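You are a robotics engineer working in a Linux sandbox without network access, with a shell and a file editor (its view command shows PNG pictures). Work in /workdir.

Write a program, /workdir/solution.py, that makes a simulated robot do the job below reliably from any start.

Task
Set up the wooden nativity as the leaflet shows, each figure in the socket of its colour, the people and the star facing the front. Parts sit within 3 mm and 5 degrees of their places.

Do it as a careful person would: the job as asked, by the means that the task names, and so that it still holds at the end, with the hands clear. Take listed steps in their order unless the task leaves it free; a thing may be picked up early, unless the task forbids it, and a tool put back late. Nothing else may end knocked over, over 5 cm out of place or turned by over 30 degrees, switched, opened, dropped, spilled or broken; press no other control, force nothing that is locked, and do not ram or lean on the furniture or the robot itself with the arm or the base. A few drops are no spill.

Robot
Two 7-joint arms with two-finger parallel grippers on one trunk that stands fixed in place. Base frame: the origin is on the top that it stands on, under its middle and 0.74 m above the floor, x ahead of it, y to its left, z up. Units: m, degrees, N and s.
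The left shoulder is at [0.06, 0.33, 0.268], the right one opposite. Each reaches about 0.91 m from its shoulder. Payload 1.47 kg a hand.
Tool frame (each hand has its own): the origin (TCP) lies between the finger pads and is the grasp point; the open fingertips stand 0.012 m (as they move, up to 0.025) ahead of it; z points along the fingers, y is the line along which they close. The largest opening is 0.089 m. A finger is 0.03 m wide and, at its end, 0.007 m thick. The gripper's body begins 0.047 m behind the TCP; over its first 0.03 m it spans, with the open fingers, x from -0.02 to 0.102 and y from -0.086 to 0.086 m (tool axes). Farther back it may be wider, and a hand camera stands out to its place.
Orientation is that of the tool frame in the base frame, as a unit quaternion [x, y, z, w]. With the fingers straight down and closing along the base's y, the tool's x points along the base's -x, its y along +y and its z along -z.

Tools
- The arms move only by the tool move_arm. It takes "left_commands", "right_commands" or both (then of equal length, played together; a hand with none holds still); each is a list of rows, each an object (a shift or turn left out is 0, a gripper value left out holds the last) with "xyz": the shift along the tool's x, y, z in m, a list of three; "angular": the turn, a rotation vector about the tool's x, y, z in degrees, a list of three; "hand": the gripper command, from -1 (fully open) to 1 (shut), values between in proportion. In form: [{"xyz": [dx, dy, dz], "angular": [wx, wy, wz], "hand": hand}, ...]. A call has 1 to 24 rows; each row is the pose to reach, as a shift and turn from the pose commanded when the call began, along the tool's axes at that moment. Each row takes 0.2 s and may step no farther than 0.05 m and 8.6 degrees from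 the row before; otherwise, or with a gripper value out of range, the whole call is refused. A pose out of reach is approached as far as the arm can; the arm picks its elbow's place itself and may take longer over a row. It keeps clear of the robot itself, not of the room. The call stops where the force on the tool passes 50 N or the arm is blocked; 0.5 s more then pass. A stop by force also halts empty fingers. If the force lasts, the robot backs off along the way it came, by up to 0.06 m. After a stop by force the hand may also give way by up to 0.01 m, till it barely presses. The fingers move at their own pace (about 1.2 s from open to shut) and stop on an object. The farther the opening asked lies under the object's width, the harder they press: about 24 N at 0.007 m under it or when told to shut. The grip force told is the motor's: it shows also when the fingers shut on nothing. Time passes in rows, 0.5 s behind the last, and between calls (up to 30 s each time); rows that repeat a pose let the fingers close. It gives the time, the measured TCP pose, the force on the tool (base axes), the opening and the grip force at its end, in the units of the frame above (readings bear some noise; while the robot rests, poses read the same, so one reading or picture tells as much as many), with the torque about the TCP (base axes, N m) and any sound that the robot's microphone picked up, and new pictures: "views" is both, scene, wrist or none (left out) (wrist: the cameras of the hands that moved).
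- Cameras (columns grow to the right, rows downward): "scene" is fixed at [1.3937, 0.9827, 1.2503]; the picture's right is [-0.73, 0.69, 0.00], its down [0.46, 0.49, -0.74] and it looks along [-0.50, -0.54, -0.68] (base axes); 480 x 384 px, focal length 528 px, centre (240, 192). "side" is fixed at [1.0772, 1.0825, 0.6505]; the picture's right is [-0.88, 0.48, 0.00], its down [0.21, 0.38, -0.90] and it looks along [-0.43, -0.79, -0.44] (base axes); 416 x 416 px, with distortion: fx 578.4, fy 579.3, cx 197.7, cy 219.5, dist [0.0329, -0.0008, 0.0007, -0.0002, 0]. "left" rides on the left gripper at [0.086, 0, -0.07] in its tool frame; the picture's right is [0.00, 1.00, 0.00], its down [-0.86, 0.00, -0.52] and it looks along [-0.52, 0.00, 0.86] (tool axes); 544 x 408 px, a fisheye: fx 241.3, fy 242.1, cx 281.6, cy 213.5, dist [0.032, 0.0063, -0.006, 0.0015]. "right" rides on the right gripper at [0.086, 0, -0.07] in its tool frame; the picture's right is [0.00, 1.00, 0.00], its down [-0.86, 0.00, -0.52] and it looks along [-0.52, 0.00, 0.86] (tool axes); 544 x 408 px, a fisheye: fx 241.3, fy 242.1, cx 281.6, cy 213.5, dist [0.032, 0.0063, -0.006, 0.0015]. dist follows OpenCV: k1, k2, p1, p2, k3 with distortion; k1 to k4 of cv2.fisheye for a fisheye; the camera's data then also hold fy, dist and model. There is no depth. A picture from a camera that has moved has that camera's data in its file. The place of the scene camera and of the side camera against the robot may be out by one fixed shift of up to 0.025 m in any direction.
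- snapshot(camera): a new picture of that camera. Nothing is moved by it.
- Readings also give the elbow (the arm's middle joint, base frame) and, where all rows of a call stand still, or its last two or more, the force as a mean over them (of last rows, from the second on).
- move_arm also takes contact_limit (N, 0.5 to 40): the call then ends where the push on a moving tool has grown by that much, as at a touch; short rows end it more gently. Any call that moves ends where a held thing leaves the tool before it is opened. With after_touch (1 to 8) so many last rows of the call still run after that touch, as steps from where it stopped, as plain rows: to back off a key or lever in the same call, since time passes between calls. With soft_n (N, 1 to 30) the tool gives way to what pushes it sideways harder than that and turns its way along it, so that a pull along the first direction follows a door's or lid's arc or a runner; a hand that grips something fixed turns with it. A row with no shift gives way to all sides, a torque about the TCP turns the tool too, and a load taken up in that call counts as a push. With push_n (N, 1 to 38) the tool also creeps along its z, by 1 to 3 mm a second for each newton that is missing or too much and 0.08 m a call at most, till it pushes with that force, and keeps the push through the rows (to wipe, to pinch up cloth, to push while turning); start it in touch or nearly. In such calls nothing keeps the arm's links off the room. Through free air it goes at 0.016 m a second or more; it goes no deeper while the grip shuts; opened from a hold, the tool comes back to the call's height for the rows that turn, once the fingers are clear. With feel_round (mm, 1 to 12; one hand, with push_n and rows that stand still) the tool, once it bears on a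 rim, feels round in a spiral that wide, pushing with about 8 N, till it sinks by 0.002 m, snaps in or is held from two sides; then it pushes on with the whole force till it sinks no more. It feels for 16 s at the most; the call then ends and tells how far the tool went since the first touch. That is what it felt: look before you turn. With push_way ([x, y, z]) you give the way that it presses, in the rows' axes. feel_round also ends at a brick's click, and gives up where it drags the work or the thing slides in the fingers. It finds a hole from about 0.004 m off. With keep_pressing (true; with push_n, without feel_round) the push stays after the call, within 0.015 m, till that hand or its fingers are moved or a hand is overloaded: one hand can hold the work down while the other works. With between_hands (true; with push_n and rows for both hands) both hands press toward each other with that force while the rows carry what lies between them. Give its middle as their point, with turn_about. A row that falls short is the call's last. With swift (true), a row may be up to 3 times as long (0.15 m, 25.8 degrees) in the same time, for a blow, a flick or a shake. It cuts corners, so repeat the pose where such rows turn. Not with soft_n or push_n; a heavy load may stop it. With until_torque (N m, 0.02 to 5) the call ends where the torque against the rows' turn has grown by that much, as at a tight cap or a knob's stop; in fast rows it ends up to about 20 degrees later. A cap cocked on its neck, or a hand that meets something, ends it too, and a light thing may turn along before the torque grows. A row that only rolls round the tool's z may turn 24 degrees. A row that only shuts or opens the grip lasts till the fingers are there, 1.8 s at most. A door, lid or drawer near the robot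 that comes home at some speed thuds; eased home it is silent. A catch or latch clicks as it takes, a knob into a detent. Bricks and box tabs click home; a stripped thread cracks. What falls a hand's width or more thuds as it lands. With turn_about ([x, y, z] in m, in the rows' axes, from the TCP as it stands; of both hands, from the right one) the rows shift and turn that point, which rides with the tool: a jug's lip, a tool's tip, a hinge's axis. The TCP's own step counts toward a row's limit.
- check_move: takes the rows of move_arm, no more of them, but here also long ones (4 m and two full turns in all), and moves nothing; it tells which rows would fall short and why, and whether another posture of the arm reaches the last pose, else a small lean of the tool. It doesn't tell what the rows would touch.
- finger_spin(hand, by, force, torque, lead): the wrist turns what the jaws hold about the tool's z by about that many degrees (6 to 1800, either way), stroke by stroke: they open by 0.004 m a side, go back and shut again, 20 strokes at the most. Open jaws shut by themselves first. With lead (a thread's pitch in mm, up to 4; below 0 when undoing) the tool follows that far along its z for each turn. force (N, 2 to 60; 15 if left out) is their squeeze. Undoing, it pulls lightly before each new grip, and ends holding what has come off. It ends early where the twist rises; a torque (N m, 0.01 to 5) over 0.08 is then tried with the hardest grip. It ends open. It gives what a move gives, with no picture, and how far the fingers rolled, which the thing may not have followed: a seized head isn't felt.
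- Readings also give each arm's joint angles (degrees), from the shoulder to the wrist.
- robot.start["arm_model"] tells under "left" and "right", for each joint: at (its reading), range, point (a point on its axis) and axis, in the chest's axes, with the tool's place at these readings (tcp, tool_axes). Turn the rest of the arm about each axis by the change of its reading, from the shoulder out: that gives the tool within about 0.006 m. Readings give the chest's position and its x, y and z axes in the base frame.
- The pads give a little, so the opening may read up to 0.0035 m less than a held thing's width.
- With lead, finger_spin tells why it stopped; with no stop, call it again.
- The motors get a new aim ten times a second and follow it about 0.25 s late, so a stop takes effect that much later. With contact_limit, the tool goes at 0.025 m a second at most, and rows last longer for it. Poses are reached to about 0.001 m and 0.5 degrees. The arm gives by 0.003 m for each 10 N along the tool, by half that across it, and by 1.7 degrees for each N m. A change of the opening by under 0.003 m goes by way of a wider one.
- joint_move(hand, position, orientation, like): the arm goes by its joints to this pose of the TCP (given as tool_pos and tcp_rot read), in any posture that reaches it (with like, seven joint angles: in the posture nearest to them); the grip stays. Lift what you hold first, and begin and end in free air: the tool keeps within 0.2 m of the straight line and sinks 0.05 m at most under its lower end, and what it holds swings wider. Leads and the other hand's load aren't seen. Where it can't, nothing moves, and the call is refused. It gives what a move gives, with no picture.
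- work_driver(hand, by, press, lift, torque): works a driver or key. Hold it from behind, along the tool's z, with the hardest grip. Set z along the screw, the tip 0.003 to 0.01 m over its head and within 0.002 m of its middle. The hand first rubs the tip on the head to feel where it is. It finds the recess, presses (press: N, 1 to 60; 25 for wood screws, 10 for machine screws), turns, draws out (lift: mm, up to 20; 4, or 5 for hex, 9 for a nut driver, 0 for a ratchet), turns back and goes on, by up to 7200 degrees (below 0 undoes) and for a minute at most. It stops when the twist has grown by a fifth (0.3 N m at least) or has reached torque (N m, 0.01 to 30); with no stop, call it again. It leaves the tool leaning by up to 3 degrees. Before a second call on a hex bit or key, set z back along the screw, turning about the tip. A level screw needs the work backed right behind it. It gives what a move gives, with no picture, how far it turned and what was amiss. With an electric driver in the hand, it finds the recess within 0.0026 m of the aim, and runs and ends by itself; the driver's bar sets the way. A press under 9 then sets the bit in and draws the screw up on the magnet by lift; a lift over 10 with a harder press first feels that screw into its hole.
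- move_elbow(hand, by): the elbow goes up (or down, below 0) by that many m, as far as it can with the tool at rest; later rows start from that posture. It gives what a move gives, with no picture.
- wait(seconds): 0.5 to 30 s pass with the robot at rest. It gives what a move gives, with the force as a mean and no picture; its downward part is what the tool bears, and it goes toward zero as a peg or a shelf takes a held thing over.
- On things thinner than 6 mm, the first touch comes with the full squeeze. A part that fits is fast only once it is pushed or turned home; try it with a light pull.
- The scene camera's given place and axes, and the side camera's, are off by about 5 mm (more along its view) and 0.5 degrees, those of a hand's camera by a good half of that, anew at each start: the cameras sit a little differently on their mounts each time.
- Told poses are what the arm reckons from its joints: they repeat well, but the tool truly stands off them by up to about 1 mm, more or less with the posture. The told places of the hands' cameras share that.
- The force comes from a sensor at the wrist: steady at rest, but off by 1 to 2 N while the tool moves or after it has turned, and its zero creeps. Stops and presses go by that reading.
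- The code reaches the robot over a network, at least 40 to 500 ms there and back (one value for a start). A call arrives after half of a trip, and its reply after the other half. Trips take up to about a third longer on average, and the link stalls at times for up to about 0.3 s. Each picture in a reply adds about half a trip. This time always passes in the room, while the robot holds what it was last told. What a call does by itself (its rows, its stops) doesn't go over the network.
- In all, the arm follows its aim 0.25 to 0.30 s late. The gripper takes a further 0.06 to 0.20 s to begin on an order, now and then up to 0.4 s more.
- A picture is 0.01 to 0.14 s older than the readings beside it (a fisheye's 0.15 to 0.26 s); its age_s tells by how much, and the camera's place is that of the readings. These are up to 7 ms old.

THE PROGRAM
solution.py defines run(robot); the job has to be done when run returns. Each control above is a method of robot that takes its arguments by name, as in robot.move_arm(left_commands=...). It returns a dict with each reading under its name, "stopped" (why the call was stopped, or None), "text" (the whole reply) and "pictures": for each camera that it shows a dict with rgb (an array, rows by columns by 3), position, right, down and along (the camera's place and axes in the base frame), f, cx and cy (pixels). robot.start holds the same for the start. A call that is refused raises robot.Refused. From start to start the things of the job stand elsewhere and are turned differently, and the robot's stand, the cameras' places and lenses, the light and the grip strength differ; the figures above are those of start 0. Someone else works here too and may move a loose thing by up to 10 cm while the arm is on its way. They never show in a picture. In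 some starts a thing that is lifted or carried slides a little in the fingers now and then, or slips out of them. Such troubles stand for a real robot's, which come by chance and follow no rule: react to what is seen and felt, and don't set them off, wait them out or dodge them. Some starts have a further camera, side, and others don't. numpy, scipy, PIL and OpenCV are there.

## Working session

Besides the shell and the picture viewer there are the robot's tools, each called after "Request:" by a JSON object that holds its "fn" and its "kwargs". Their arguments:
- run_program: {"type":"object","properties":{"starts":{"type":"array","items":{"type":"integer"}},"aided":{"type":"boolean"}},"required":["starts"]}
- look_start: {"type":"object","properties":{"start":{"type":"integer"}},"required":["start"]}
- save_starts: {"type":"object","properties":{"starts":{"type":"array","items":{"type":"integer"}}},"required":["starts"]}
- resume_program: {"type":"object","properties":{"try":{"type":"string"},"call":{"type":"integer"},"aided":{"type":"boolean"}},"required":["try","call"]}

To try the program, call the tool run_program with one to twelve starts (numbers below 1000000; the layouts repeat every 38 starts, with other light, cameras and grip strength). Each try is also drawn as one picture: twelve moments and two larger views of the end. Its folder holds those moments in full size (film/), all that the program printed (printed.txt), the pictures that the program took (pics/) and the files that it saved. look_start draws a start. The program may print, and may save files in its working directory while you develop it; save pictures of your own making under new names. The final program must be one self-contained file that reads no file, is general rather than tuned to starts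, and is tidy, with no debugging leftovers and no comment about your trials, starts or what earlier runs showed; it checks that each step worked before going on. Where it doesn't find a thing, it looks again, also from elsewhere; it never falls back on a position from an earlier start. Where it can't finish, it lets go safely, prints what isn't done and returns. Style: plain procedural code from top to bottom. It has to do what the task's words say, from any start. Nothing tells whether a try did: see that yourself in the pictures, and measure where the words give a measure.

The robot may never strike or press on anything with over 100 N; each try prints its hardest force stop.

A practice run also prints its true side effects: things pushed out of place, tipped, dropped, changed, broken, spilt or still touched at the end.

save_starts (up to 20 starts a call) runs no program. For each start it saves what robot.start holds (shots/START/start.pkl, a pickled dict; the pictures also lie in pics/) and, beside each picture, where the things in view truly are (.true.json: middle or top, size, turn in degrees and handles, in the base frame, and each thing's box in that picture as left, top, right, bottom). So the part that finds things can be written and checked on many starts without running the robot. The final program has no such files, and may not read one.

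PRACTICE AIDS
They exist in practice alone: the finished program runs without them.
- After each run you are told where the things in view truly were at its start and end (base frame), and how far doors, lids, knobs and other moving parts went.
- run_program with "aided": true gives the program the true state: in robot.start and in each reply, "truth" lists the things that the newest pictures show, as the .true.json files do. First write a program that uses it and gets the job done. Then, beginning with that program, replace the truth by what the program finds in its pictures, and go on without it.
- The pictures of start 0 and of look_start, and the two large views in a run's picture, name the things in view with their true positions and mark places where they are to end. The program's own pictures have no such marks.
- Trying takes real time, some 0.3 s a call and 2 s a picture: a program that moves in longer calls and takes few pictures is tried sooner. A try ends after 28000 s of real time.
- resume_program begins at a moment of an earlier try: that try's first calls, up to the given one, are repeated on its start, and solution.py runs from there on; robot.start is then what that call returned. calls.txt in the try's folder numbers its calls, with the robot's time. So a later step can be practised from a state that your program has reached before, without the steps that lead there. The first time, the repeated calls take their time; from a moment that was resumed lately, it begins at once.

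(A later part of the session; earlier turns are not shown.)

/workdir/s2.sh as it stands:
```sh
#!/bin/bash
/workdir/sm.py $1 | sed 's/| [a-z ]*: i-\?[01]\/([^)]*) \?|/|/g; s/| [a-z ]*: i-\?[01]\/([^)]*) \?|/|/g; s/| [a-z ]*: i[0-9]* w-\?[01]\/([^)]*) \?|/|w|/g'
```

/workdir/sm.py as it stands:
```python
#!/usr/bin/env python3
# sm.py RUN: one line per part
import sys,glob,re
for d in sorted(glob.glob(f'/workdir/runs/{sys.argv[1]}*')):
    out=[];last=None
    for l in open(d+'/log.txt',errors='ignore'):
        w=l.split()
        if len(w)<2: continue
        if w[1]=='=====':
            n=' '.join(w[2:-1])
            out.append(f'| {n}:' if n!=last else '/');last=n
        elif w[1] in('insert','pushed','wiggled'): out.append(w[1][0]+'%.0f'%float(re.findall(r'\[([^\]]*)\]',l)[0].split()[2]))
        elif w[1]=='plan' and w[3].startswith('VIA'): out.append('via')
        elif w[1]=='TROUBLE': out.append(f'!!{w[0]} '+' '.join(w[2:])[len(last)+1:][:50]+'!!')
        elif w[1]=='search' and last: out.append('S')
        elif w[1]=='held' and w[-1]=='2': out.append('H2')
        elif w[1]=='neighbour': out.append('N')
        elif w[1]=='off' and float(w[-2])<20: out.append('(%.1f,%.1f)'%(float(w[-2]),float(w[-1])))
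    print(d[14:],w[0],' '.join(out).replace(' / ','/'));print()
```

```bash
cd /workdir && ./s2.sh 032; grep -n "=====\|TROUBLE\|  plan" runs/032_start191/log.txt | sed -n '30,100p' | cut -c1-200; ls -la --time-style=full-iso runs/032_start19*/log.txt runs/032_start19*/first.pkl
```

```text
032_start190 982.9 |w| baby: i5 w4 w-0/(0.8,0.6) | donkey: i0/(0.7,0.8) | left fence: i11 w2 w-1/(0.8,0.6) | right fence: i11 w4 w-0/(0.8,0.9) |w| star: i-0/(0.8,2.3) |w| purple king: i0/(1.6,0.2)

032_start191 3960.4 |w| ox: i0/(1.7,1.4) | wall: i10 w0/S (0.7,0.3) | right post: i1/(0.4,0.0) | roof: via !!792.4 it is no longer where it was!!/via i20/S via i20/S via i20/S via i19/S via i20/S via i20/S via i20/S via i20/S via i20/S via i20/S via i19/S via i20/S via i20 |w| roof: S via i20/S via i20/S via i20/S via i20/S via i19/S via i20/S via i20/S via i20/S via i20/S via i20/S via i20/S via i20/S via i20/S via i21

032_start192 964.6 |w| ox: i11 w0/(1.0,1.1) |w| left fence: i11 w4 w0/(0.8,0.3) |w| gable: i1/(1.2,0.6) |w| angel: i10 w-0/(0.3,0.5) |w| purple king: i10 w-1/(1.4,0.7)

032_start193 985.7 | father: i-0/(0.9,0.6) |w| donkey: i11 w0/(0.7,1.1) | left fence: i11 w5 w0/(1.1,0.7) | right fence: i12 w3 w1/(0.5,1.0) | gable: H2 i0/(0.9,0.6) |w| red king: i11 w0/(1.5,2.0) | purple king: i0/(0.9,0.7)

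032_start194 1317.8 | manger: i12 w5 w1/(0.4,0.5) | baby: i5 w5 w1/(0.8,0.4) |w| right fence: i11 w-0/(0.8,0.3) | gable: i1/(0.8,0.7) |w| green king: i10 w-0/(1.0,0.2) | purple king: i0/(1.4,0.3)

032_start195 986.2 |w| ox: i-0/(1.4,0.8) | left fence: i11 w3 w1/(0.7,0.8) | roof: i-0/(0.4,2.1) |w| red king: i10 w0/(1.1,0.9) | purple king: i0/(1.7,0.7)

320: 717.1 ===== left post 1
326: 722.7 ===== right post 0
328: 722.7   plan right final 16 [ 0.    0.   86.99] [ 0. -0. -1.] [1. 0. 0.] 2 1.8621808 [0. 0.]
342: 762.3 ===== right post 1
348: 768.1 ===== roof 0
353: 775.5   plan right VIA0 6 [-106.68    0.      3.  ] [1. 0. 0.] [-0. -1.  0.] 1894 44.519436 [0.   2.88 0.   0.  ]
356: 792.4   TROUBLE roof it is no longer where it was
357: 792.4 ===== roof 1
361: 798.2   plan right VIA0 6 [-106.68    0.      3.  ] [1. 0. 0.] [-0. -1.  0.] 1906 44.51765 [0.   2.88 0.   0.  ]
382: 873.9 ===== roof 2
396: 914.8   plan right VIA0 6 [-106.68    0.      3.  ] [1. 0. 0.] [-0. -1.  0.] 1832 44.48828 [0.   2.88 0.   0.  ]
417: 988.3 ===== roof 3
431:1030.8   plan right VIA0 6 [-106.68    0.      3.  ] [1. 0. 0.] [-0. -1.  0.] 1851 44.490417 [0.   2.88 0.   0.  ]
452:1101.7 ===== roof 4
464:1137.6   plan right VIA0 6 [-106.68    0.      3.  ] [1. 0. 0.] [-0. -1.  0.] 1724 44.49215 [0.   2.88 0.   0.  ]
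485:1207.3 ===== roof 5
499:1248.6   plan right VIA0 6 [-106.68    0.      3.  ] [1. 0. 0.] [-0. -1.  0.] 1635 44.484917 [0.   2.88 0.   0.  ]
520:1319.7 ===== roof 6
534:1357.7   plan right VIA0 6 [-106.68    0.      3.  ] [1. 0. 0.] [-0. -1.  0.] 1385 44.479458 [0.   2.88 0.   0.  ]
555:1426.5 ===== roof 7
567:1464.6   plan right VIA0 6 [-106.68    0.      3.  ] [1. 0. 0.] [-0. -1.  0.] 1764 44.485077 [0.   2.88 0.   0.  ]
588:1536.7 ===== roof 8
602:1578.3   plan right VIA0 6 [-106.68    0.      3.  ] [1. 0. 0.] [-0. -1.  0.] 1670 44.485714 [0.   2.88 0.   0.  ]
623:1649.9 ===== roof 9
637:1688.6   plan right VIA0 6 [-106.68    0.      3.  ] [1. 0. 0.] [-0. -1.  0.] 1385 44.483875 [0.   2.88 0.   0.  ]
658:1757.1 ===== roof 10
672:1798.2   plan right VIA0 6 [-106.68    0.      3.  ] [1. 0. 0.] [-0. -1.  0.] 1789 44.48751 [0.   2.88 0.   0.  ]
693:1869.9 ===== roof 11
707:1912.4   plan right VIA0 6 [-106.68    0.      3.  ] [1. 0. 0.] [-0. -1.  0.] 1578 44.48511 [0.   2.88 0.   0.  ]
728:1983.0 ===== roof 12
742:2025.2   plan right VIA0 6 [-106.68    0.      3.  ] [1. 0. 0.] [-0. -1.  0.] 1724 44.49288 [0.   2.88 0.   0.  ]
763:2097.6 ===== roof 13
777:2139.8   plan right VIA0 6 [-106.68    0.      3.  ] [1. 0. 0.] [-0. -1.  0.] 1723 44.489086 [0.   2.88 0.   0.  ]
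798:2211.9 ===== llama 0
800:2213.7   plan left final 14 [ 4.   -0.   62.97] [ 0.  0. -1.] [-1.  0.  0.] 3 3.2734976 [0. 0.]
813:2253.4 ===== llama 1
818:2257.6 ===== angel 0
820:2257.6   plan left final 24.2 [-0.   -0.   47.91] [ 0.  0. -1.] [-1.  0.  0.] 192 7.4933305 [1.28 1.74]
835:2300.8 ===== angel 1
841:2305.8 ===== red king 0
846:2313.4   plan left final 24.2 [ 0.   -0.   42.91] [-0.  0. -1.] [-0.92 -0.38  0.  ] 2 2.402682 [0. 0.]
863:2355.3 ===== red king 1
870:2361.3 ===== green king 0
875:2368.9   plan left final 24.2 [-7.39 -3.06 42.91] [-0.  0. -1.] [-0.92 -0.38  0.  ] 8 4.8539257 [0. 2.]
891:2410.2 ===== green king 1
898:2416.2 ===== purple king 0
903:2423.8   plan left final 24.2 [ 0.   -0.   42.91] [-0.  0. -1.] [-0.92 -0.38  0.  ] 2 1.7531148 [0. 0.]
918:2463.8 ===== purple king 1
931:2481.6 ===== roof 0
944:2523.1   plan right VIA0 6 [-106.68    0.      3.  ] [1. 0. 0.] [-0. -1.  0.] 1100 44.50591 [0.   2.88 0.   0.  ]
965:2587.2 ===== roof 1
977:2625.7   plan right VIA0 6 [-106.68    0.      3.  ] [1. 0. 0.] [-0. -1.  0.] 1184 44.503593 [0.   2.88 0.   0.  ]
998:2689.0 ===== roof 2
1012:2729.5   plan right VIA0 6 [-106.68    0.      3.  ] [1. 0. 0.] [-0. -1.  0.] 1273 44.509106 [0.   2.88 0.   0.  ]
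1033:2793.7 ===== roof 3
1047:2835.4   plan right VIA0 6 [-106.68    0.      3.  ] [1. 0. 0.] [-0. -1.  0.] 1297 44.513382 [0.   2.88 0.   0.  ]
1068:2901.6 ===== roof 4
1080:2939.7   plan right VIA0 6 [-106.68    0.      3.  ] [1. 0. 0.] [-0. -1.  0.] 1251 44.508427 [0.   2.88 0.   0.  ]
1101:3004.6 ===== roof 5
1115:3046.2   plan right VIA0 6 [-106.68    0.      3.  ] [1. 0. 0.] [-0. -1.  0.] 1297 44.50838 [0.   2.88 0.   0.  ]
1136:3111.0 ===== roof 6
1150:3151.9   plan right VIA0 6 [-106.68    0.      3.  ] [1. 0. 0.] [-0. -1.  0.] 1098 44.507637 [0.   2.88 0.   0.  ]
1171:3217.5 ===== roof 7
1185:3256.9   plan right VIA0 6 [-106.68    0.      3.  ] [1. 0. 0.] [-0. -1.  0.] 1274 44.510662 [0.   2.88 0.   0.  ]
1206:3319.9 ===== roof 8
1220:3359.9   plan right VIA0 6 [-106.68    0.      3.  ] [1. 0. 0.] [-0. -1.  0.] 1151 44.50686 [0.   2.88 0.   0.  ]
1241:3423.8 ===== roof 9
1255:3463.3   plan right VIA0 6 [-106.68    0.      3.  ] [1. 0. 0.] [-0. -1.  0.] 1166 44.508743 [0.   2.88 0.   0.  ]
1276:3528.7 ===== roof 10
1290:3568.8   plan right VIA0 6 [-106.68    0.      3.  ] [1. 0. 0.] [-0. -1.  0.] 1166 44.50744 [0.   2.88 0.   0.  ]
1311:3633.8 ===== roof 11
-rw-r--r-- 1 agent agent   3417 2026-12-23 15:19:55.911208942 +0000 runs/032_start190/first.pkl
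-rw-r--r-- 1 agent agent  37141 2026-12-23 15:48:06.249745096 +0000 runs/032_start190/log.txt
-rw-r--r-- 1 agent agent   3413 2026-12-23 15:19:06.582215516 +0000 runs/032_start191/first.pkl
-rw-r--r-- 1 agent agent 104296 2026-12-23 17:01:13.037954812 +0000 runs/032_start191/log.txt
-rw-r--r-- 1 agent agent   3405 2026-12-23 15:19:03.453370994 +0000 runs/032_start192/first.pkl
-rw-r--r-- 1 agent agent  38768 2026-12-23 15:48:11.338606662 +0000 runs/032_start192/log.txt
-rw-r--r-- 1 agent agent   3402 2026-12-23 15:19:50.124092099 +0000 runs/032_start193/first.pkl
-rw-r--r-- 1 agent agent  41125 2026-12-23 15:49:52.814730973 +0000 runs/032_start193/log.txt
-rw-r--r-- 1 agent agent   3412 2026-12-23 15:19:07.736766217 +0000 runs/032_start194/first.pkl
-rw-r--r-- 1 agent agent  41633 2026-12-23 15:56:13.989768413 +0000 runs/032_start194/log.txt
-rw-r--r-- 1 agent agent   3407 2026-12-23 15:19:08.213298277 +0000 runs/032_start195/first.pkl
-rw-r--r-- 1 agent agent  39059 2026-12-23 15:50:27.796029039 +0000 runs/032_start195/log.txt
```

View /workdir/runs/032_start191/film.png

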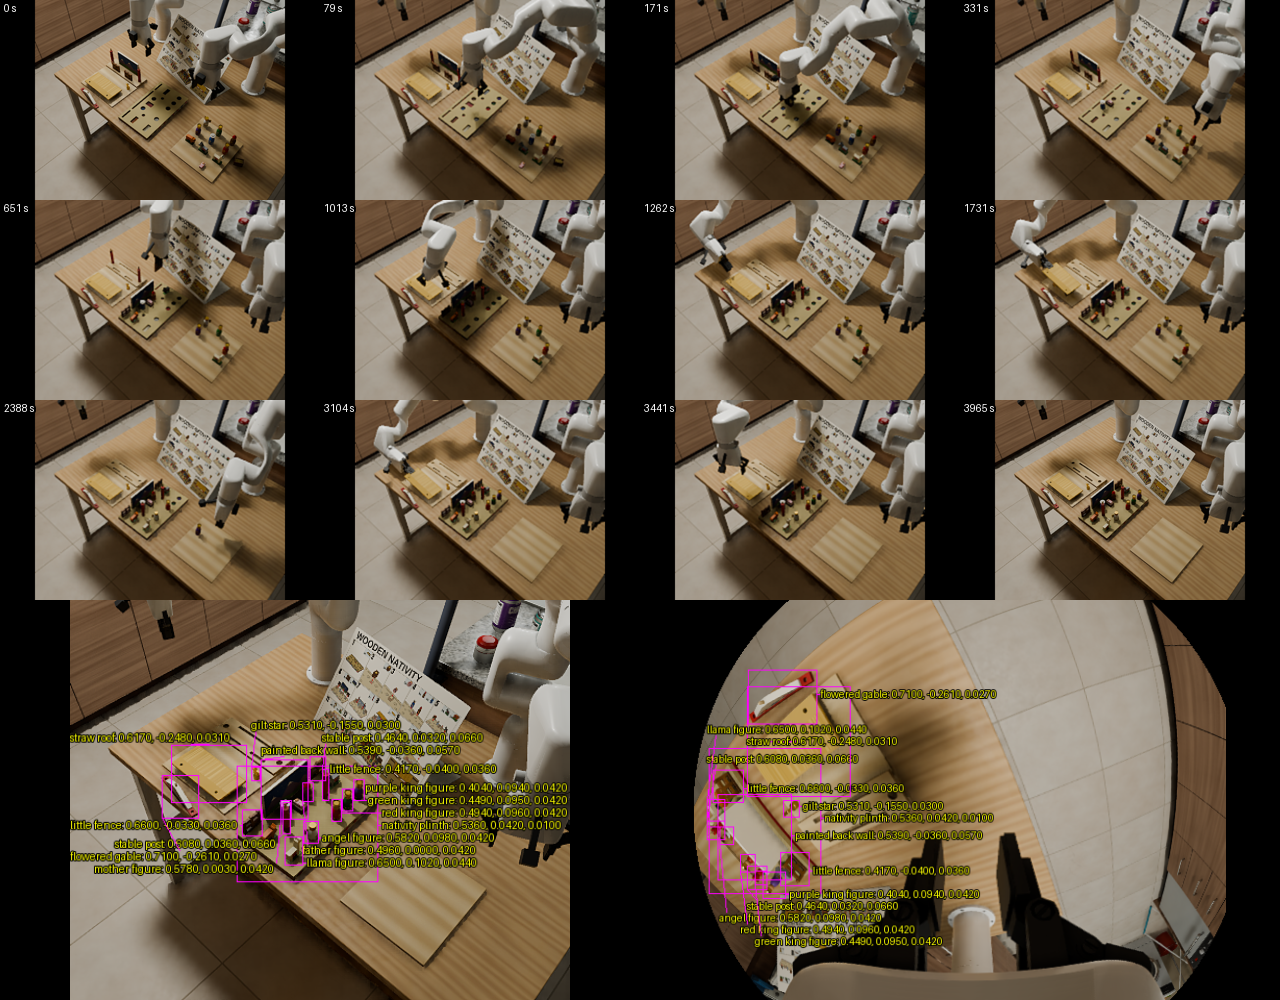

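```bash
cd /workdir && for r in runs/*_start1 runs/*_start39 runs/*_start115 runs/*_start77 runs/*_start153; do [ -f $r/log.txt ] && (echo $r; grep -A12 "===== roof 0" $r/log.txt | grep "plan" | cut -c1-200; grep "search plinth" $r/log.txt | cut -c1-150|tail -1; tail -1 $r/printed.txt); done; sed -n 348,397p runs/032_start191/log.txt | cut -c1-190; cat dev/lib.py; grep -h -A12 "===== roof 0" runs/02[2-8]*/log.txt runs/032*/log.txt | grep "  plan" | cut -c1-150
```

```text
runs/007_start1
runs/008_start1
  10.9 search plinth [536.24  40.47   0.  ] -178.43 0.0 sup 0.71 1679.7 col 0.92 plain inf
runs/009_start1
 901.0 search plinth [492.05  95.8    0.  ] -147.12 0.0 sup 0.13 361.0 col 0.62 plain inf
SystemError: still holding
runs/013_start1
 508.0   plan right final [-98.    55.68   3.  ] [-0. -1.  0.] [-1.  0. -0.] 443 18.78 [0.   2.32]
  10.9 search plinth [536.16  40.69   0.  ] -178.11 0.0 sup 0.77 1680.7 col 0.93 plain inf
SystemError: too many
runs/014_start1
 508.2   plan right final [-98.    55.68   3.  ] [-0. -1.  0.] [-1.  0. -0.] 460 18.78 [0.   2.32]
Not done: roof
runs/015_start39
  11.1 search plinth [538.8   41.73   0.  ] -178.04 0.0 sup 0.7 1682.7 col 0.97 plain inf
runs/016_start115
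  13.1 search plinth [536.43  41.62  -0.  ] -178.17 0.0 sup 0.73 1683.7 col 1.24 plain inf
 768.1 ===== roof 0
 768.1   travel right [455.  16. 210.] [ 43.  12.  -2. 105.   0.  63. 159.] 0 2.0 4
 770.1   travel right [ 645. -255.  147.] [ 7. 27. -0. 94.  0. 59.  7.] 2 4.0 4
 775.5   see roof [-1.33  0.41 -0.  ] [-0.   -0.   -0.65] sup 0.55 315 plain 37.35 rival 0.42
 775.5   off roof 279.08 92.61
 775.5   plan right VIA0 6 [-106.68    0.      3.  ] [1. 0. 0.] [-0. -1.  0.] 1894 44.519436 [0.   2.88 0.   0.  ]
 775.5   travel right [ 615. -382.   94.] [-24.  43.   0.  88.  49.  82. -45.] 1 13.8 1
 792.4   see roof [-0.7  -0.34  0.  ] [0.   0.   0.66] sup 0.52 248 plain 25.06 rival 0.65
 792.4   TROUBLE roof it is no longer where it was
 792.4 ===== roof 1
 794.7   travel right [ 643. -255.  147.] [ 7. 27. -0. 94.  0. 59.  8.] 0 2.2 8
 798.2   see roof [ 0.11  0.04 -0.  ] [-0.  -0.   0.1] sup 0.55 317 plain 36.62 rival 0.43
 798.2   off roof 279.08 92.51
 798.2   plan right VIA0 6 [-106.68    0.      3.  ] [1. 0. 0.] [-0. -1.  0.] 1906 44.51765 [0.   2.88 0.   0.  ]
 798.2   travel right [ 616. -382.   94.] [-24.  43.   0.  88.  49.  82. -45.] 1 15.1 0
 815.9   see roof [-1.   -0.76  0.  ] [0.   0.   0.58] sup 0.53 246 plain 23.25 rival 0.65
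 815.9   neighbours
 823.2   shut 15.1 0.53 0.63 [ 0.3 -1.7  3.4]
 826.1   scoop 5.9 [ 0.   0.3 -0.8]
 828.8   lifted 5.9 [ 0.3  0.1 -0.8]
 828.8   travel right [ 619. -357.  109.] [-27.  56.  -0.  78.  64. 102. -49.] 0 1.3 8
 830.1   travel left [676. 213. 260.] [ 9. 23.  0. 84.  6. 65. 74.] 2 3.8 8
 833.9   travel left [ 599. -197.  186.] [ 42.  49.  -0.  57.  11.  56. 147.] 1 2.6 8
 839.8   travel left [677. 215. 260.] [ 9. 23. -1. 83.  6. 65. 74.] 2 4.0 8
 843.8   travel left [485. 520. 290.] [-24.  -3.  -0. 110.   0.  73.   1.] 7 3.4 8
 847.2   plinth [0. 0. 0. 0. 0. 0.] 0.0 0
 847.2   held [ 2.5   0.16  1.03 -0.    0.43 -0.  ] 0.72 296 | slid [3.75 0.33 1.08] [-0.01 -0.01  0.06] 0.78 1
 850.1   travel left [677. 209. 245.] [13. 24. -4. 85.  6. 62. 74.] 1 3.7 8
 853.8   travel left [ 598. -198.  154.] [ 42.  50.  -0.  60.  12.  52. 146.] 2 2.5 8
 857.7   travel left [677. 213. 245.] [10. 24. -1. 85.  7. 63. 73.] 2 3.9 8
 861.6   travel left [485. 520. 290.] [-24.  -3.  -0. 110.   0.  73.   1.] 10 2.8 8
 864.4   plinth [0. 0. 0. 0. 0. 0.] 0.0 0
 864.4   held [ 0.11  0.33  0.13 -0.01 -0.01 -0.  ] 0.74 296 | slid [0.09 0.04 0.12] [-0.17  0.   -0.02] 0.75 1
 867.1   insert 0 [ 1.85 -0.17 20.24] [-9.43  0.12 -0.4 ] [ 0.1  0.1 -0.7]
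 873.9 ===== roof 2
 873.9   travel right [ 615. -382.  150.] [-19.  38.  -7.  87.  52.  89. -43.] 0 1.3 8
 875.2   travel right [ 611. -325.  122.] [ -6.  32.  -4.  91.  26.  74. -18.] 0 1.8 8
 877.0   travel right [ 645. -255.  147.] [ 7. 27. -0. 94.  0. 59.  7.] 0 1.6 8
 880.0   see roof [-2.01  1.03 -0.  ] [ -0.     0.   179.03] sup 0.39 310 plain 11.72 rival 0.53
 880.0   travel right [ 560. -344.  165.] [ -8.   5.  -0. 125.  26.  44.  97.] 5 3.6 8
 887.0   travel right [ 658. -354.  165.] [-9. 37. -0. 76. 17. 79. 54.] 0 2.9 8
 891.3   travel right [ 642. -151.  165.] [ 23.  41.   0.  68. -16.  83. -50.] 1 3.7 8
 896.4   free [ 617.47 -247.04   27.83] 0.25 0.54 46521.11 | standing 0.53 45694.82
 896.4 search roof [ 617.51 -246.96   28.  ] 89.3 0.0 sup 0.53 758.95 col 2.57 plain 59.93
 896.4   neighbours
 896.4   travel right [ 644. -247.  147.] [ 8. 27. -0. 94.  0. 59.  9.] 1 17.1 8
 914.8   see roof [-1.25  0.25 -0.  ] [-0.   -0.   -0.27] sup 0.53 348 plain 35.2 rival 0.55
 914.8   off roof 271.88 92.98
 914.8   plan right VIA0 6 [-106.68    0.      3.  ] [1. 0. 0.] [-0. -1.  0.] 1832 44.48828 [0.   2.88 0.   0.  ]
 914.8   travel right [ 614. -375.   94.] [-23.  42.   0.  90.  49.  81. -45.] 0 15.0 5
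import os;os.environ["OPENBLAS_NUM_THREADS"]="1"
import glob,json,pickle,time,sys
from PIL import Image
exec(compile(''.join(open(f).read() for f in sorted(glob.glob('/workdir/src/*.py'))),'/workdir/dev/all.py','exec'))
open('/workdir/dev/all.py','w').write(''.join(open(f).read() for f in sorted(glob.glob('/workdir/src/*.py'))))
np.set_printoptions(precision=2,suppress=True,linewidth=200)
def loadpic(f):
    c=json.load(open(f));c['rgb']=np.array(Image.open(f[:-4]+'png').convert('RGB'));return c
def V(run,h):
    d=pickle.load(open('/workdir/dev/cal.pkl','rb'))[run[4:],h]
    return [make_view(loadpic(f),shift(*d[:3])@turn(*d[3:]),88.8) for f in sorted(glob.glob(f'/workdir/runs/{run}/pics/*_{h}.json'))[1:]]
def overlay(view,shape,pose,edges=None,size=380,others=(),dots=True):
    px=project(view,moved(pose,shape.cloud));px=np.clip(px,0,[544,408]);c=(px.min(0)+px.max(0))/2;r=(px.max(0)-px.min(0)).max()/2+7;s=size/2/r
    M=np.array([[-s,0,size/2+s*c[0]],[0,-s,size/2+s*c[1]]])
    im=cv2.warpAffine((view.rgb**.75*255).astype('u1'),M,(size,size),flags=cv2.INTER_CUBIC)
    if edges is None: edges=expected_edges(view,shape,pose,others);edges.trust=np.ones(len(edges.points))
    if dots:
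      for p,t,w in zip(project(view,moved(pose,edges.points)),edges.trust,edges.weights):
        q=M@[*p,1];cv2.circle(im,(int(round(q[0])),int(round(q[1]))),1,((0,255,0) if w==1 else (0,255,255)) if t>.5 else (255,0,255),-1)
    return im
def sheet(ims,n=5,name='/workdir/pics/a.png'):
    h=max(i.shape[0] for i in ims);w=max(i.shape[1] for i in ims)
    ims=[np.pad(i,((0,h-i.shape[0]),(0,w-i.shape[1]),(0,0))) for i in ims];ims+=[ims[0]*0]*(-len(ims)%n)
    Image.fromarray(np.vstack([np.hstack(ims[i:i+n]) for i in range(0,len(ims),n)])).save(name)
def P(x,y,z,yaw): return shift(x,y,z)@turn(z=yaw)
def desc(T): return f"({T[0,3]:.1f},{T[1,3]:.1f},{T[2,3]:.1f}) yaw {heading(T[:3,0]):.1f} tilt {tilt(T):.1f}"
survey0=survey
def survey(s,run='007'):
    d=glob.glob(f'/workdir/runs/{run}_start{s}')[0];log,truth=pickle.load(open(d+'/log.pkl','rb'))
    fs=[f for f in sorted(glob.glob(d+'/pics/*.png')) if '/000_' not in f]
    for (h,p,o,q),f in zip(log,fs): p['rgb']=np.array(Image.open(f).convert('RGB'))
    return log,truth
NAMES={'nativity plinth':'plinth','painted back wall':'wall','little fence':'fence','stable post':'post','straw roof':'roof','flowered gable':'gable','gilt star':'star'}
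def true_poses(truth):
    out=[]
    for t in truth:
        k=NAMES.get(t['name'],t['name'].replace(' figure',''));T=P(t['centre'][0]*1000,t['centre'][1]*1000,t['foot_top_z'][0]*1000,t['yaw'])
        if k=='llama':T=T@shift(-1.5)
        if k=='angel':T=T@shift(0,-.7)
        if not any(k==a and gap(T,b)[0]<5 for a,b in out): out.append((k,T))
    return out
def runpics(run):
    fs=[f for f in sorted(glob.glob(f'/workdir/runs/{run}/pics/*.json')) if '/000_' not in f]
    return [(int(os.path.basename(f).split('_')[0]),'left' if 'left' in os.path.basename(f) else 'right',f) for f in fs]
def newjob(run=None,start=0):
    st=pickle.load(open(f'/workdir/shots/{start%38}/start.pkl','rb'))
    job=Record(robot=None,arms={h:make_arm(st,h) for h in HANDS},things={},parts=[],vacated=[],plinth_in_doubt=False,shapes=SH(),random=np.random.default_rng(0));take_readings(job,st)
    for name,kind,place,depth,under in STEPS:
        p=add_thing(job,name,kind,28 if kind=='roof' else 8);p.place,p.depth,p.under,p.mishaps,p.in_doubt,p.has_dropped=place,depth,under,0,False,False;job.parts.append(p)
    for n in('plinth','leaflet','rack'):add_thing(job,n,n,0)
    if run:
        poses,m=pickle.load(open(f'/workdir/runs/{run}/survey.pkl','rb'))
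        for n,T in poses.items(): job.things[n].pose=T
        for h in HANDS: job.arms[h].mount=m[h]
    return job
SH=functools.cache(all_shapes)
def layout(s):
    job=newjob('008_start0',s);tr=[]
    for f in glob.glob(f'/workdir/shots/{s}/pics/*.true.json'):
        d=json.load(open(f));tr+=d if isinstance(d,list) else d['things']
    tp=dict(true_poses([t for t in tr if 'centre' in t and 'foot_top_z' in t]))
    if 'roof' not in tp: return
    job.things['plinth'].pose=tp['plinth'];roof=job.things['roof'];roof.pose=tp['roof'];job.things['rack'].pose=shift(z=-28)@tp['roof']
    yaw=heading(tp['plinth'][:3,0]);half=95 if abs(yaw-90)<45 else 160
    job.things['leaflet'].pose=P(min(tp['plinth'][0,3]-half-40,330),tp['plinth'][1,3],0,90)
    for k in('gable','star'): job.things[k].pose=tp.get(k)
    for p in job.parts[:11]: p.pose=places(job,p)[0]
    for p in job.parts[14:]: p.pose=tp.get(p.kind)
    return job,roof,yaw
def pic_at(run,t):
    ts=[float(l.split()[1]) for l in open(f'/workdir/runs/{run}/calls.txt') if l.split()[0].isdigit() and 'snapshot' in l]
    ps=sorted(runpics(run));ts=ts[-len(ps):]
    return ps[int(np.argmin(abs(np.array(ts)-t)))]
def view_at(run,t,opening=30):
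    c,h,f=pic_at(run,t);m=pickle.load(open(f'/workdir/runs/{run}/survey.pkl','rb'))[1][h]
    return make_view(loadpic(f),m,opening)
def raw(view,box=None,z=1):
    im=(view.rgb**.75*255).astype('u1')[::-1,::-1]
    if box: im=im[box[1]:box[3],box[0]:box[2]]
    return cv2.resize(im,None,fx=z,fy=z,interpolation=cv2.INTER_CUBIC)
def job_at(run,tag,k=0,t=None,back=0):
    S=states_of(run);i=[i for i,s in enumerate(S) if s['tag'].startswith(tag) and (t is None or abs(s['time']-t)<.06)][k]
    st=pickle.load(open(f'/workdir/runs/{run}/first.pkl','rb'));job=newjob(None,0);job.arms={h:make_arm(st,h) for h in HANDS};take_readings(job,st)
    restore(job,S[i-back]);return job
def views_at(run,job,t=None):
    t=job.time if t is None else t
    c,h,f=pic_at(run,t+.2);return make_view(loadpic(f),job.arms[h].mount,job.arms[h].opening,job.arms[h].gains)
def note(job,*w):
    if VERB: print(*[round(x,2) if isinstance(x,float) else x for x in w])
VERB=0
def truth_of(s):
    tr=[]
    for f in glob.glob(f'/workdir/shots/{s%38}/pics/*.true.json'):
        d=json.load(open(f));tr+=d if isinstance(d,list) else d['things']
    out={}
    for k,T in true_poses([t for t in tr if 'centre' in t and 'foot_top_z' in t]): out.setdefault(k,[]).append(T)
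    return out
def svload(run):
    poses,vs,res=pickle.load(open(f'/workdir/dev/sv_{run}.pkl','rb'));job=newjob(None,0)
    for n,T in poses.items(): job.things[n].pose=T
    views=[]
    for i,(p,T,g) in enumerate(vs):
        v=make_view(p,np.eye(4),88.8,g[i<6]);v.pose=T;views.append(v)
    return job,views,res
 697.0   plan right final 6 [-98.    55.68   3.  ] [-0. -1.  0.] [-1.  0. -0.] 351 24.70313 [0.   2.17]
 582.2   plan right final 6 [-110.08  -13.98    3.  ] [ 0.97 -0.26  0.  ] [-0.26 -0.97 -0.  ] 262 22.569595 [0.   2.13]
 573.9   plan right final 6 [-106.68    0.      3.  ] [1. 0. 0.] [-0. -1. -0.] 72 20.341675 [0.   1.52]
 569.1   plan right final 6 [-98.    55.68   3.  ] [-0. -1.  0.] [-1.  0. -0.] 484 25.273954 [0.   2.48]
 694.9   plan right final 6 [-106.68    0.      3.  ] [1. 0. 0.] [-0. -1. -0.] 58 20.16424 [0.   1.69]
 530.0   plan right final 6 [-106.68    0.      3.  ] [1. 0. 0.] [-0. -1. -0.] 2 17.711018 [0.   1.48]
 824.4   plan right VIA0 6 [ 7.   55.68  3.  ] [-0. -1.  0.] [-1.  0. -0.] 2720 46.15939 [0.   2.25 0.   0.  ]
 627.8   plan right final 6 [-106.68    0.      3.  ] [1. 0. 0.] [-0. -1. -0.] 45 19.975101 [0.  1.7]
 755.0   plan right final 6 [-107.84   43.39    3.  ] [ 0.97 -0.26  0.  ] [-0.26 -0.97 -0.  ] 183 22.286438 [0.   2.95]
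 761.9   plan right final 6 [-107.84   43.39    3.  ] [ 0.97 -0.26  0.  ] [-0.26 -0.97 -0.  ] 182 22.286922 [0.   2.95]
1192.1   plan right final 6 [-110.21  -28.45    3.  ] [ 0.97 -0.26  0.  ] [-0.26 -0.97 -0.  ] 108 24.915146 [0.   2.71]
 755.4   plan right final 6 [-107.84   43.39    3.  ] [ 0.97 -0.26  0.  ] [-0.26 -0.97 -0.  ] 66 20.883686 [0.   2.84]
 728.0   plan right final 6 [-107.84   43.39    3.  ] [ 0.97 -0.26  0.  ] [-0.26 -0.97 -0.  ] 75 20.768358 [0.   2.78]
 674.7   plan right final 6 [-106.68    0.      3.  ] [1. 0. 0.] [-0. -1. -0.] 2 17.885513 [0.   1.55]
 697.0   plan right final 6 [-107.84   43.39    3.  ] [ 0.97 -0.26  0.  ] [-0.26 -0.97 -0.  ] 83 20.687302 [0.   2.74]
 582.4   plan right VIA0 6 [-106.68    0.      3.  ] [1. 0. 0.] [-0. -1. -0.] 304 38.945084 [0. 0. 0. 0.]
 649.8   plan right final 6 [-106.68    0.      3.  ] [1. 0. 0.] [-0. -1. -0.] 2 17.852924 [0.   1.65]
 674.4   plan right final 6 [-106.68    0.      3.  ] [1. 0. 0.] [-0. -1. -0.] 2 17.585178 [0.   1.39]
 678.8   plan right final 6 [-107.84   43.39    3.  ] [ 0.97 -0.26  0.  ] [-0.26 -0.97 -0.  ] 348 24.629158 [0.   2.45]
 947.1   plan right VIA0 6 [-110.02   -6.75    3.  ] [ 0.97 -0.26  0.  ] [-0.26 -0.97 -0.  ] 905 43.88363 [0. 0. 0. 0.]
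 583.8   plan right final 6 [-106.68    0.      3.  ] [1. 0. 0.] [-0. -1. -0.] 310 23.53318 [0.   1.72]
 609.9   plan right final 6 [-107.84   43.39    3.  ] [ 0.97 -0.26  0.  ] [-0.26 -0.97 -0.  ] 426 25.122889 [0.   2.64]
 666.9   plan right final 6 [-110.08  -13.98    3.  ] [ 0.97 -0.26  0.  ] [-0.26 -0.97 -0.  ] 290 23.542564 [0.   2.36]
 626.0   plan right final 6 [-110.08  -13.98    3.  ] [ 0.97 -0.26  0.  ] [-0.26 -0.97 -0.  ] 94 20.86779 [0.   2.19]
 631.0   plan right final 6 [-107.84   43.39    3.  ] [ 0.97 -0.26  0.  ] [-0.26 -0.97 -0.  ] 75 20.612911 [0.   2.62]
 613.1   plan right final 6 [-106.68    0.      3.  ] [1. 0. 0.] [-0. -1.  0.] 2 17.68259 [0.   1.47]
 775.5   plan right VIA0 6 [-106.68    0.      3.  ] [1. 0. 0.] [-0. -1.  0.] 1894 44.519436 [0.   2.88 0.   0.  ]
 575.5   plan right final 6 [-106.68    0.      3.  ] [1. 0. 0.] [-0. -1.  0.] 2 17.78754 [0.   1.63]
 602.4   plan right final 6 [-106.68    0.      3.  ] [1. 0. 0.] [-0. -1.  0.] 113 21.076107 [0.   1.59]
 826.5   plan right final 6 [-106.68    0.      3.  ] [1. 0. 0.] [-0. -1.  0.] 81 20.548828 [0.   1.28]
 601.3   plan right final 6 [-107.84   43.39    3.  ] [ 0.97 -0.26  0.  ] [-0.26 -0.97  0.  ] 56 20.71085 [0.   2.69]
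```

```bash
cd /workdir && cat src/50_arm.py src/25_hand.py
```

```text
# ---------------------------------------------------------------- the arms

def make_arm(start, hand):
    """An arm's chain of joints, from the model that the robot gives at the start."""
    model, chest = start["arm_model"][hand], shift(*np.array(start["chest position"]) * 1000)
    chest[:3, :3] = np.transpose(start["chest axes"])
    points = moved(chest, np.array(model["point"]) * 1000)
    axes = unit(np.array(model["axis"]) @ chest[:3, :3].T)
    twists = np.zeros((7, 4, 4))
    twists[:, :3, :3] = np.cross(np.eye(3), axes[:, None])
    twists[:, :3, 3] = np.cross(points, axes)
    return Record(hand=hand, points=points, axes=axes, twists=twists, zero=np.array(model["at"]),
                  zero_tool=told_tool(start, hand), limits=np.transpose(model["range"]),
                  mount=np.eye(4), gains=np.ones(3), load=None, grip=None, parked=False)


def told_tool(reply, hand):
    pose = shift(*np.array(reply[hand + "_tool_pos"]) * 1000)
    pose[:3, :3] = Rotation.from_quat(reply[hand + "_tcp_rot"]).as_matrix()
    return pose


def take_readings(job, reply):
    """Note a reply's readings, and tell why the call stopped, if it did."""
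    for hand, arm in job.arms.items():
        arm.tool, arm.joints = told_tool(reply, hand), np.array(reply[hand + "_joint angles"])
        arm.opening = reply[hand + "_grip_width"] * 1000
        arm.force = np.array(reply[hand + "_wrist_force"])  #D
        if arm.load:
            arm.load.pose = arm.tool @ inverse(arm.grip.pose)
    job.time = reply["time"]  #D
    return reply["stopped"]


def arm_frames(arm, postures):
    """For each posture: the tool's pose, a point on each joint's axis, and these axes."""
    angles = np.radians(np.atleast_2d(postures) - arm.zero)[..., None, None]
    steps = np.eye(4) + np.sin(angles) * arm.twists + (1 - np.cos(angles)) * (arm.twists @ arm.twists)
    frames = np.stack(list(itertools.accumulate(steps.swapaxes(0, 1), np.matmul)), 1)
    points = (frames[..., :3, :3] @ arm.points[..., None])[..., 0] + frames[..., :3, 3]
    return frames[:, -1] @ arm.zero_tool, points, (frames[..., :3, :3] @ arm.axes[..., None])[..., 0]


def solve_postures(arm, goal, seeds, swivel=1.0):
    """The postures that reach a pose from these seeds, well inside the joints' ranges.

    With a small swivel the third joint, which swings the elbow sideways, stays near its seed.
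    """
    postures, ease = np.array(np.atleast_2d(seeds), float), np.array([1, 1, swivel, 1, 1, 1, 1])
    for _ in range(30):
        tools, points, axes = arm_frames(arm, postures)
        turns = Rotation.from_matrix(goal[:3, :3] @ tools[:, :3, :3].swapaxes(1, 2)).as_rotvec()
        misses = np.c_[goal[:3, 3] - tools[:, :3, 3], 300 * turns]
        if abs(misses).max() < 0.5:
            break
        slopes = np.dstack([np.cross(axes, tools[:, None, :3, 3] - points), 300 * axes]) * ease[:, None]
        pulls = np.linalg.solve(slopes.swapaxes(1, 2) @ slopes + 100 * np.eye(6), misses[..., None])
        steps = np.degrees(slopes @ pulls)[..., 0] * ease
        postures += steps / np.maximum(abs(steps).max(1, keepdims=True) / 30, 1)
    postures = (postures + 180) % 360 - 180
    good = (abs(misses).max(1) < 1) & (joint_margin(arm, postures) > 4)
    return postures[good]


def joint_margin(arm, postures):
    """How far the joints are from their stops, and the elbow from being stretched."""
    stops = np.minimum(postures - arm.limits[0], arm.limits[1] - postures).min(-1)
    return np.minimum(stops, postures[..., 3] - STRETCHED)


def stretch(arm, tools):
    """How far from the shoulder the wrist has to be, at the least, for these poses of the tool."""
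    spans = arm.points[1] - tools[..., :3, 3] + 265 * tools[..., :3, 2]
    along = (spans * tools[..., :3, 2]).sum(-1)
    return np.hypot(along, np.sqrt((spans ** 2).sum(-1) - along ** 2) - 76)


def best_posture(arm, goals, room):
    """An easy posture for the first of some poses from which the arm goes through them all, or None."""
    swing = heading(goals[0][:3, 3] - arm.points[0]) * np.sign(arm.axes[0, 2])
    seeds = [(swing, 20, swivel, 95, wrist, 65, 0) for swivel in (0, -30, 30, -60, 60)
             for wrist in ((0,) if goals[0][2, 2] < -0.8 else (0, -90, 90))]
    postures = solve_postures(arm, goals[0], seeds, swivel=0.05)
    if not len(postures):
        return None
    strain = abs(postures[:, 2]) + 0.2 * abs(postures[:, 4]) - 3 * np.minimum(joint_margin(arm, postures), 20)
    for posture in postures[np.argsort(strain + 8 * brushing(arm, postures, room))]:
        path = [posture]
        for goal in goals[1:]:
            path += list(solve_postures(arm, goal, path[-1]))
        if (len(path) == len(goals) and abs(path - posture).max() < 70
                and arm_clearance(arm, path, room).min() > 15 and elbow_is_tucked_in(arm, path)):
            return posture
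    return None


# ---------------------------------------------------------------- keeping clear

def arm_balls(arm, postures):
    """Middles and radii of balls that hold the arm's links, which bulge out to one side of each hinge."""
    tools, points, axes = arm_frames(arm, postures)
    shoulder, elbow, wrist, tcp = points[:, 1], points[:, 3], points[:, 4], tools[:, :3, 3]
    upper = shoulder + 293 * axes[:, 2] * np.sign(arm.axes[2] @ (arm.points[3] - arm.points[1]))
    lower = wrist + 270 * axes[:, 4] * np.sign(arm.axes[4] @ (arm.points[3] - arm.points[4]))
    links = [(shoulder, upper, axes[:, 1], [(0, -72, 58), (0.2, -72, 58), (0.4, -58, 58), (0.55, 0, 62),
                                            (0.7, 0, 60), (0.85, 0, 60)]),
             (elbow, lower, axes[:, 3], [(-0.1, 0, 70), (0, 68, 58), (0.5, 58, 54), (0.9, 25, 54)]),
             (wrist, lower, axes[:, 5], [(0.85, 0, 52), (0.65, 0, 48), (0.5, 15, 50), (0.33, 45, 48),
                                         (0.17, 55, 46), (0, 50, 50), (0, -5, 58)]),
             (tcp, tcp - 265 * tools[:, :3, 2], 0, [(0.6, 0, 46), (0.75, 0, 46), (0.9, 0, 48), (1.02, 0, 52)])]
    balls = [(start + share * (end - start) + aside * SIDE[arm.hand] * hinge, radius)
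             for start, end, hinge, row in links for share, aside, radius in row]
    return np.stack([middle for middle, _ in balls], 1), np.array([radius for _, radius in balls])


def surroundings(job, *without):
    """What the robot has to keep clear of: points on the things, and the slabs that they stand on."""
    things = [thing for thing in job.things.values()
              if thing.pose is not None and not any(thing is other for other in without)]
    cloud = np.concatenate([moved(thing.pose, thing.shape.cloud) for thing in things
                            if thing.name not in ("plinth", "rack")] + [np.zeros((1, 3))])
    slabs = [(inverse(thing.pose), thing.pose[2, 3], slab)
             for thing in things for slab in SLABS.get(thing.name, ())]
    return Record(cloud=cloud, tree=cKDTree(cloud), slabs=slabs)


def ground(room, points, rim=4):
    """The height of the table, or of the slab that lies on it, under each point."""
    heights = np.zeros(np.shape(points)[:-1])
    for back, level, (x0, x1, y0, y1, top) in room.slabs:
        x, y, _ = np.moveaxis(moved(back, points), -1, 0)
        over = (x > x0 - rim) & (x < x1 + rim) & (y > y0 - rim) & (y < y1 + rim)
        heights = np.maximum(heights, (top + level) * over)
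    return heights


def arm_clearance(arm, postures, room, balls=np.s_[2:]):
    """For each posture, how far some of the arm's balls, by default all beyond the shoulder, are from touching."""
    middles, radii = arm_balls(arm, postures)
    gaps = np.minimum(room.tree.query(middles)[0], middles[..., 2] - ground(room, middles)) - radii
    return gaps[:, balls].min(1)


def brushing(arm, postures, room):
    """By how much the shoulder's housing comes too near the leaflet, as the arm swings out to each posture."""
    gaps = [arm_clearance(arm, postures * np.r_[share, [1] * 6], room, np.s_[:2]) for share in (0.25, 0.5, 0.75, 1)]
    return np.maximum(4 - np.min(gaps, 0), 0)


def elbow_is_tucked_in(arm, postures):
    """The hands' cameras never see what is behind the shoulders, so nothing may stick out far there."""
    middles, radii = arm_balls(arm, postures)
    spans = (middles - arm.points[1])[..., :2]
    return ((spans[..., 0] > radii - 50) | (np.linalg.norm(spans, axis=-1) + radii < 200)).all()


def box_clearance(pose, boxes, room):
    """How far boxes, given in the axes of a pose, are from the things and from the ground."""
    middles, halves = boxes
    points = moved(inverse(pose), room.cloud)
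    near = ((points > (middles - halves).min(0) - 30) & (points < (middles + halves).max(0) + 30)).all(1)
    excess = abs(points[near, None] - middles) - halves
    apart = np.linalg.norm(np.maximum(excess, 0), axis=2) + np.minimum(excess.max(2), 0)
    corners = moved(pose, middles[:, None] + halves[:, None] * CORNERS)
    return apart.min(initial=30), (corners[..., 2] - ground(room, corners)).min()


def load_box(shape):
    return shape.middle[None], (shape.high - shape.middle)[None]


def swing_clearances(job, arm, first, last, room):
    """The clearance of the arm, its hand and its load, all along a move by the joints."""
    postures = np.linspace(first, last, 2 + int(abs(last - first) @ (1, 1, 0.7, 0.7, 0.5, 0.5, 0.2) / 3))
    others, radii = arm_balls(job.arms[OTHER[arm.hand]], job.arms[OTHER[arm.hand]].joints)
    others, radii = np.r_[others[0], [moved(job.arms[OTHER[arm.hand]].tool, (20, 0, -60))]], np.r_[radii, 100]
    clearances = []
    for links, tool in zip(arm_clearance(arm, postures, room), arm_frames(arm, postures)[0]):
        gaps = [*box_clearance(tool, hand_boxes(arm.opening), room), links + 6,
                (np.linalg.norm(others - moved(tool, (20, 0, -60)), axis=1) - radii).min() - 100]
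        if arm.load:
            gaps += box_clearance(tool @ inverse(arm.grip.pose), load_box(arm.load.shape), room)
        clearances.append(min(gaps))
    return np.array(clearances)


# ---------------------------------------------------------------- moving

def row_to(arm, goal, opening=None):
    step = inverse(arm.tool) @ goal
    row = {"xyz": (step[:3, 3] / 1000).tolist(), "angular": turn_between(np.eye(4), step).tolist()}
    if opening is not None:
        row["hand"] = float(np.clip(1 - 2 * opening / WIDEST, -1, 1))
    return row


def between(first, second, share):
    pose = turn(*share * turn_between(first, second)) @ first
    pose[:3, 3] = first[:3, 3] + share * (second[:3, 3] - first[:3, 3])
    return pose


def glide(job, arm, goals, pace=30.0, **limits):
    """Move in straight lines through some poses, pace mm a row; tell why it stopped, if it did."""
    path = [arm.tool]
    for goal in goals:
        first, (distance, angle) = path[-1], gap(path[-1], goal)
        count = int(max(distance / pace, angle / min(pace, 7))) + 1
        path += [between(first, goal, (i + 1) / count) for i in range(count)]
    for first in range(1, len(path), 24):
        rows = [row_to(arm, pose) for pose in path[first:first + 24]]
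        stopped = take_readings(job, job.robot.move_arm(**{arm.hand + "_commands": rows}, **limits))
        if stopped or gap(arm.tool, path[first:first + 24][-1])[0] > 8:
            note(job, "  glide stopped", str(stopped)[:90], arm.force)  #D
            return stopped or "fell short"
    return None


def set_fingers(job, arm, opening):
    rows = [row_to(arm, arm.tool, opening)]
    take_readings(job, job.robot.move_arm(**{arm.hand + "_commands": rows}))


def press_down(job, arm, radius):
    """Push lightly down on what the hand holds: going round in a small ring, or else giving way sideways."""
    rows, how = [row_to(arm, arm.tool)] * 9, {"push_n": 8, "soft_n": 2}
    if radius:
        asides = np.r_[np.zeros((2, 2)), ring(0, 0, radius, round(4 + 4 * radius)), [(radius, 0)], np.zeros((2, 2))]
        rows, how = [row_to(arm, shift(*aside) @ arm.tool) for aside in asides], {"push_n": 4}
    take_readings(job, job.robot.move_arm(**{arm.hand + "_commands": rows}, **how,
                                          push_way=(-arm.tool[2, :3]).tolist()))


def raised_posture(arm, posture, height):
    """A posture with the tool as in this one but higher up, and drawn in where the reach needs it."""
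    tool = arm_frames(arm, posture)[0][0]
    inward = unit((arm.points[0] - tool[:3, 3]) * (1, 1, 0))
    for drawn in (0, 40, 80, 130):
        goal = shift(*drawn * inward[:2], max(height - tool[2, 3], 0)) @ tool
        for found in solve_postures(arm, goal, posture, swivel=0.05):
            return found
    return posture


def short_swings(arm, first, last):
    """Stops on the way between two postures, so close together that joint_move goes straight to each."""
    track = arm_frames(arm, np.linspace(first, last, 11))[0][:, :3, 3]
    bulge = np.linalg.norm(track - np.linspace(track[0], track[-1], 11), axis=1).max()
    if bulge < 75 and track[:, 2].min() > track[[0, -1], 2].min() - 20:
        return [last]
    return short_swings(arm, first, (first + last) / 2) + short_swings(arm, (first + last) / 2, last)


def find_route(job, arm, goals):
    """Postures that lead, over whatever stands in the way, to the first of some poses; or None."""
    room = surroundings(job, arm.load)
    posture = best_posture(arm, goals, room)
    if posture is None:
        return None
    routes = [[]]
    for height in (150, 210, 280, 350):
        start, end = (raised_posture(arm, ends, height) for ends in (arm.joints, posture))
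        routes += [[start], [end], [start, end]]
    routes += [[start, np.r_[UPRIGHT[:6], posture[6]], end]]
    best, best_spare = None, -10
    for route in routes:
        stops = [arm.joints] + route + [posture]
        gaps = np.concatenate([swing_clearances(job, arm, a, b, room) for a, b in zip(stops, stops[1:])])
        ramp = 3.0 * np.arange(len(gaps)) - 4
        spare = (gaps - np.minimum(22, np.minimum(gaps[0] + ramp, max(gaps[-1], 8) + ramp[::-1]))).min()
        if spare > best_spare and gaps.min() > min(gaps[0] - 2, 2):
            best, best_spare = sum((short_swings(arm, a, b) for a, b in zip(stops, stops[1:])), []), spare
        if best_spare >= 0:
            break
    job.spare = best_spare  #D
    return best


def swing_to(job, arm, posture, tool=None):
    """Go by the joints to a posture; where the robot refuses that, in two halves."""
    tool = arm_frames(arm, posture)[0][0] if tool is None else tool
    try:
        reply = job.robot.joint_move(hand=arm.hand, position=(tool[:3, 3] / 1000).tolist(), like=posture.tolist(),
                                     orientation=Rotation.from_matrix(tool[:3, :3]).as_quat().tolist())
    except job.robot.Refused:
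        note(job, "  refused", arm.hand, arm.joints, posture.round())  #D
        if abs(posture - arm.joints).max() < 20:
            raise
        swing_to(job, arm, (arm.joints + posture) / 2)
        return swing_to(job, arm, posture, tool)
    note(job, "  travel", arm.hand, tool[:3, 3].round(), posture.round(), round(abs(reply[arm.hand + "_joint angles"] - posture).max()), round(reply["time"] - job.time, 1), round(job.spare))  #D
    if take_readings(job, reply):
        raise RuntimeError(reply["stopped"])


def travel(job, arm, goals, route=None):
    """Go through free air to the first of some poses, in a posture that suits them all."""
    route = route or find_route(job, arm, goals)
    if route is None:
        raise RuntimeError("no way is free")
    arm.parked = False
    for stop in route[:-1]:
        if min(abs(stop - arm.joints).max(), abs(stop - route[-1]).max()) > 1:
            swing_to(job, arm, stop)
    swing_to(job, arm, route[-1], goals[0])


def make_way(job, arm):
    """Take the other arm aside, unless it holds something."""
    other = job.arms[OTHER[arm.hand]]
    if not other.parked and not other.load:
        travel(job, other, [tool_pose((485, 520 * SIDE[other.hand], 290), 25 * SIDE[other.hand])])
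        other.parked = True


# ---------------------------------------------------------------- the hand

WIDEST = 88.8
CAMERA = shift(86, 0, -70) @ turn(y=-31.15) @ turn(z=90)


def fingertip(opening):
    """How far the fingertips stand ahead of the TCP: the fingers swing on 55 mm links."""
    return np.sqrt(55 ** 2 - (opening / 2 - 8.9) ** 2) - 30


def hand_boxes(opening):
    """Middles and half sizes of boxes that hold the fingers, body and camera, in tool axes."""
    pad, tip = opening / 2, fingertip(opening)
    knuckle, bend = 53 + 0.39 * opening, -32 - 0.37 * opening
    finger = [(-15, 15, pad, pad + 7, tip - 13, tip), (-15, 15, pad, pad + 14, tip - 42, tip - 13),
              (-14, 14, pad + 1, pad + 26, tip - 56, tip - 42),
              (-8, 8, pad + 10, (pad + 26 + knuckle) / 2, bend - 10, tip - 50),
              (-8, 8, 40, knuckle, bend - 20, bend + 7)]
    boxes = finger + [(x0, x1, -y1, -y0, z0, z1) for x0, x1, y0, y1, z0, z1 in finger]
    boxes += [(-27, 27, -52, 52, -80, -45), (-37, 37, -51, 51, -150, -80),
              (-59, -30, -18, 18, -117, -77), (68, 108, -17, 17, -100, -61), (35, 85, -8, 8, -126, -86)]
    boxes = np.array(boxes, float).reshape(-1, 3, 2)
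    return boxes.mean(2), (boxes[..., 1] - boxes[..., 0]) / 2


@functools.cache
def hand_shape(opening):
    """The hand as a shape that hides what it holds."""
    return make_shape([block(*np.c_[middle - half - (1, 0, 1), middle + half + (1, 0, 1)].ravel(), "black")
                       for middle, half in zip(*hand_boxes(opening)) if middle[0] < 50])
```

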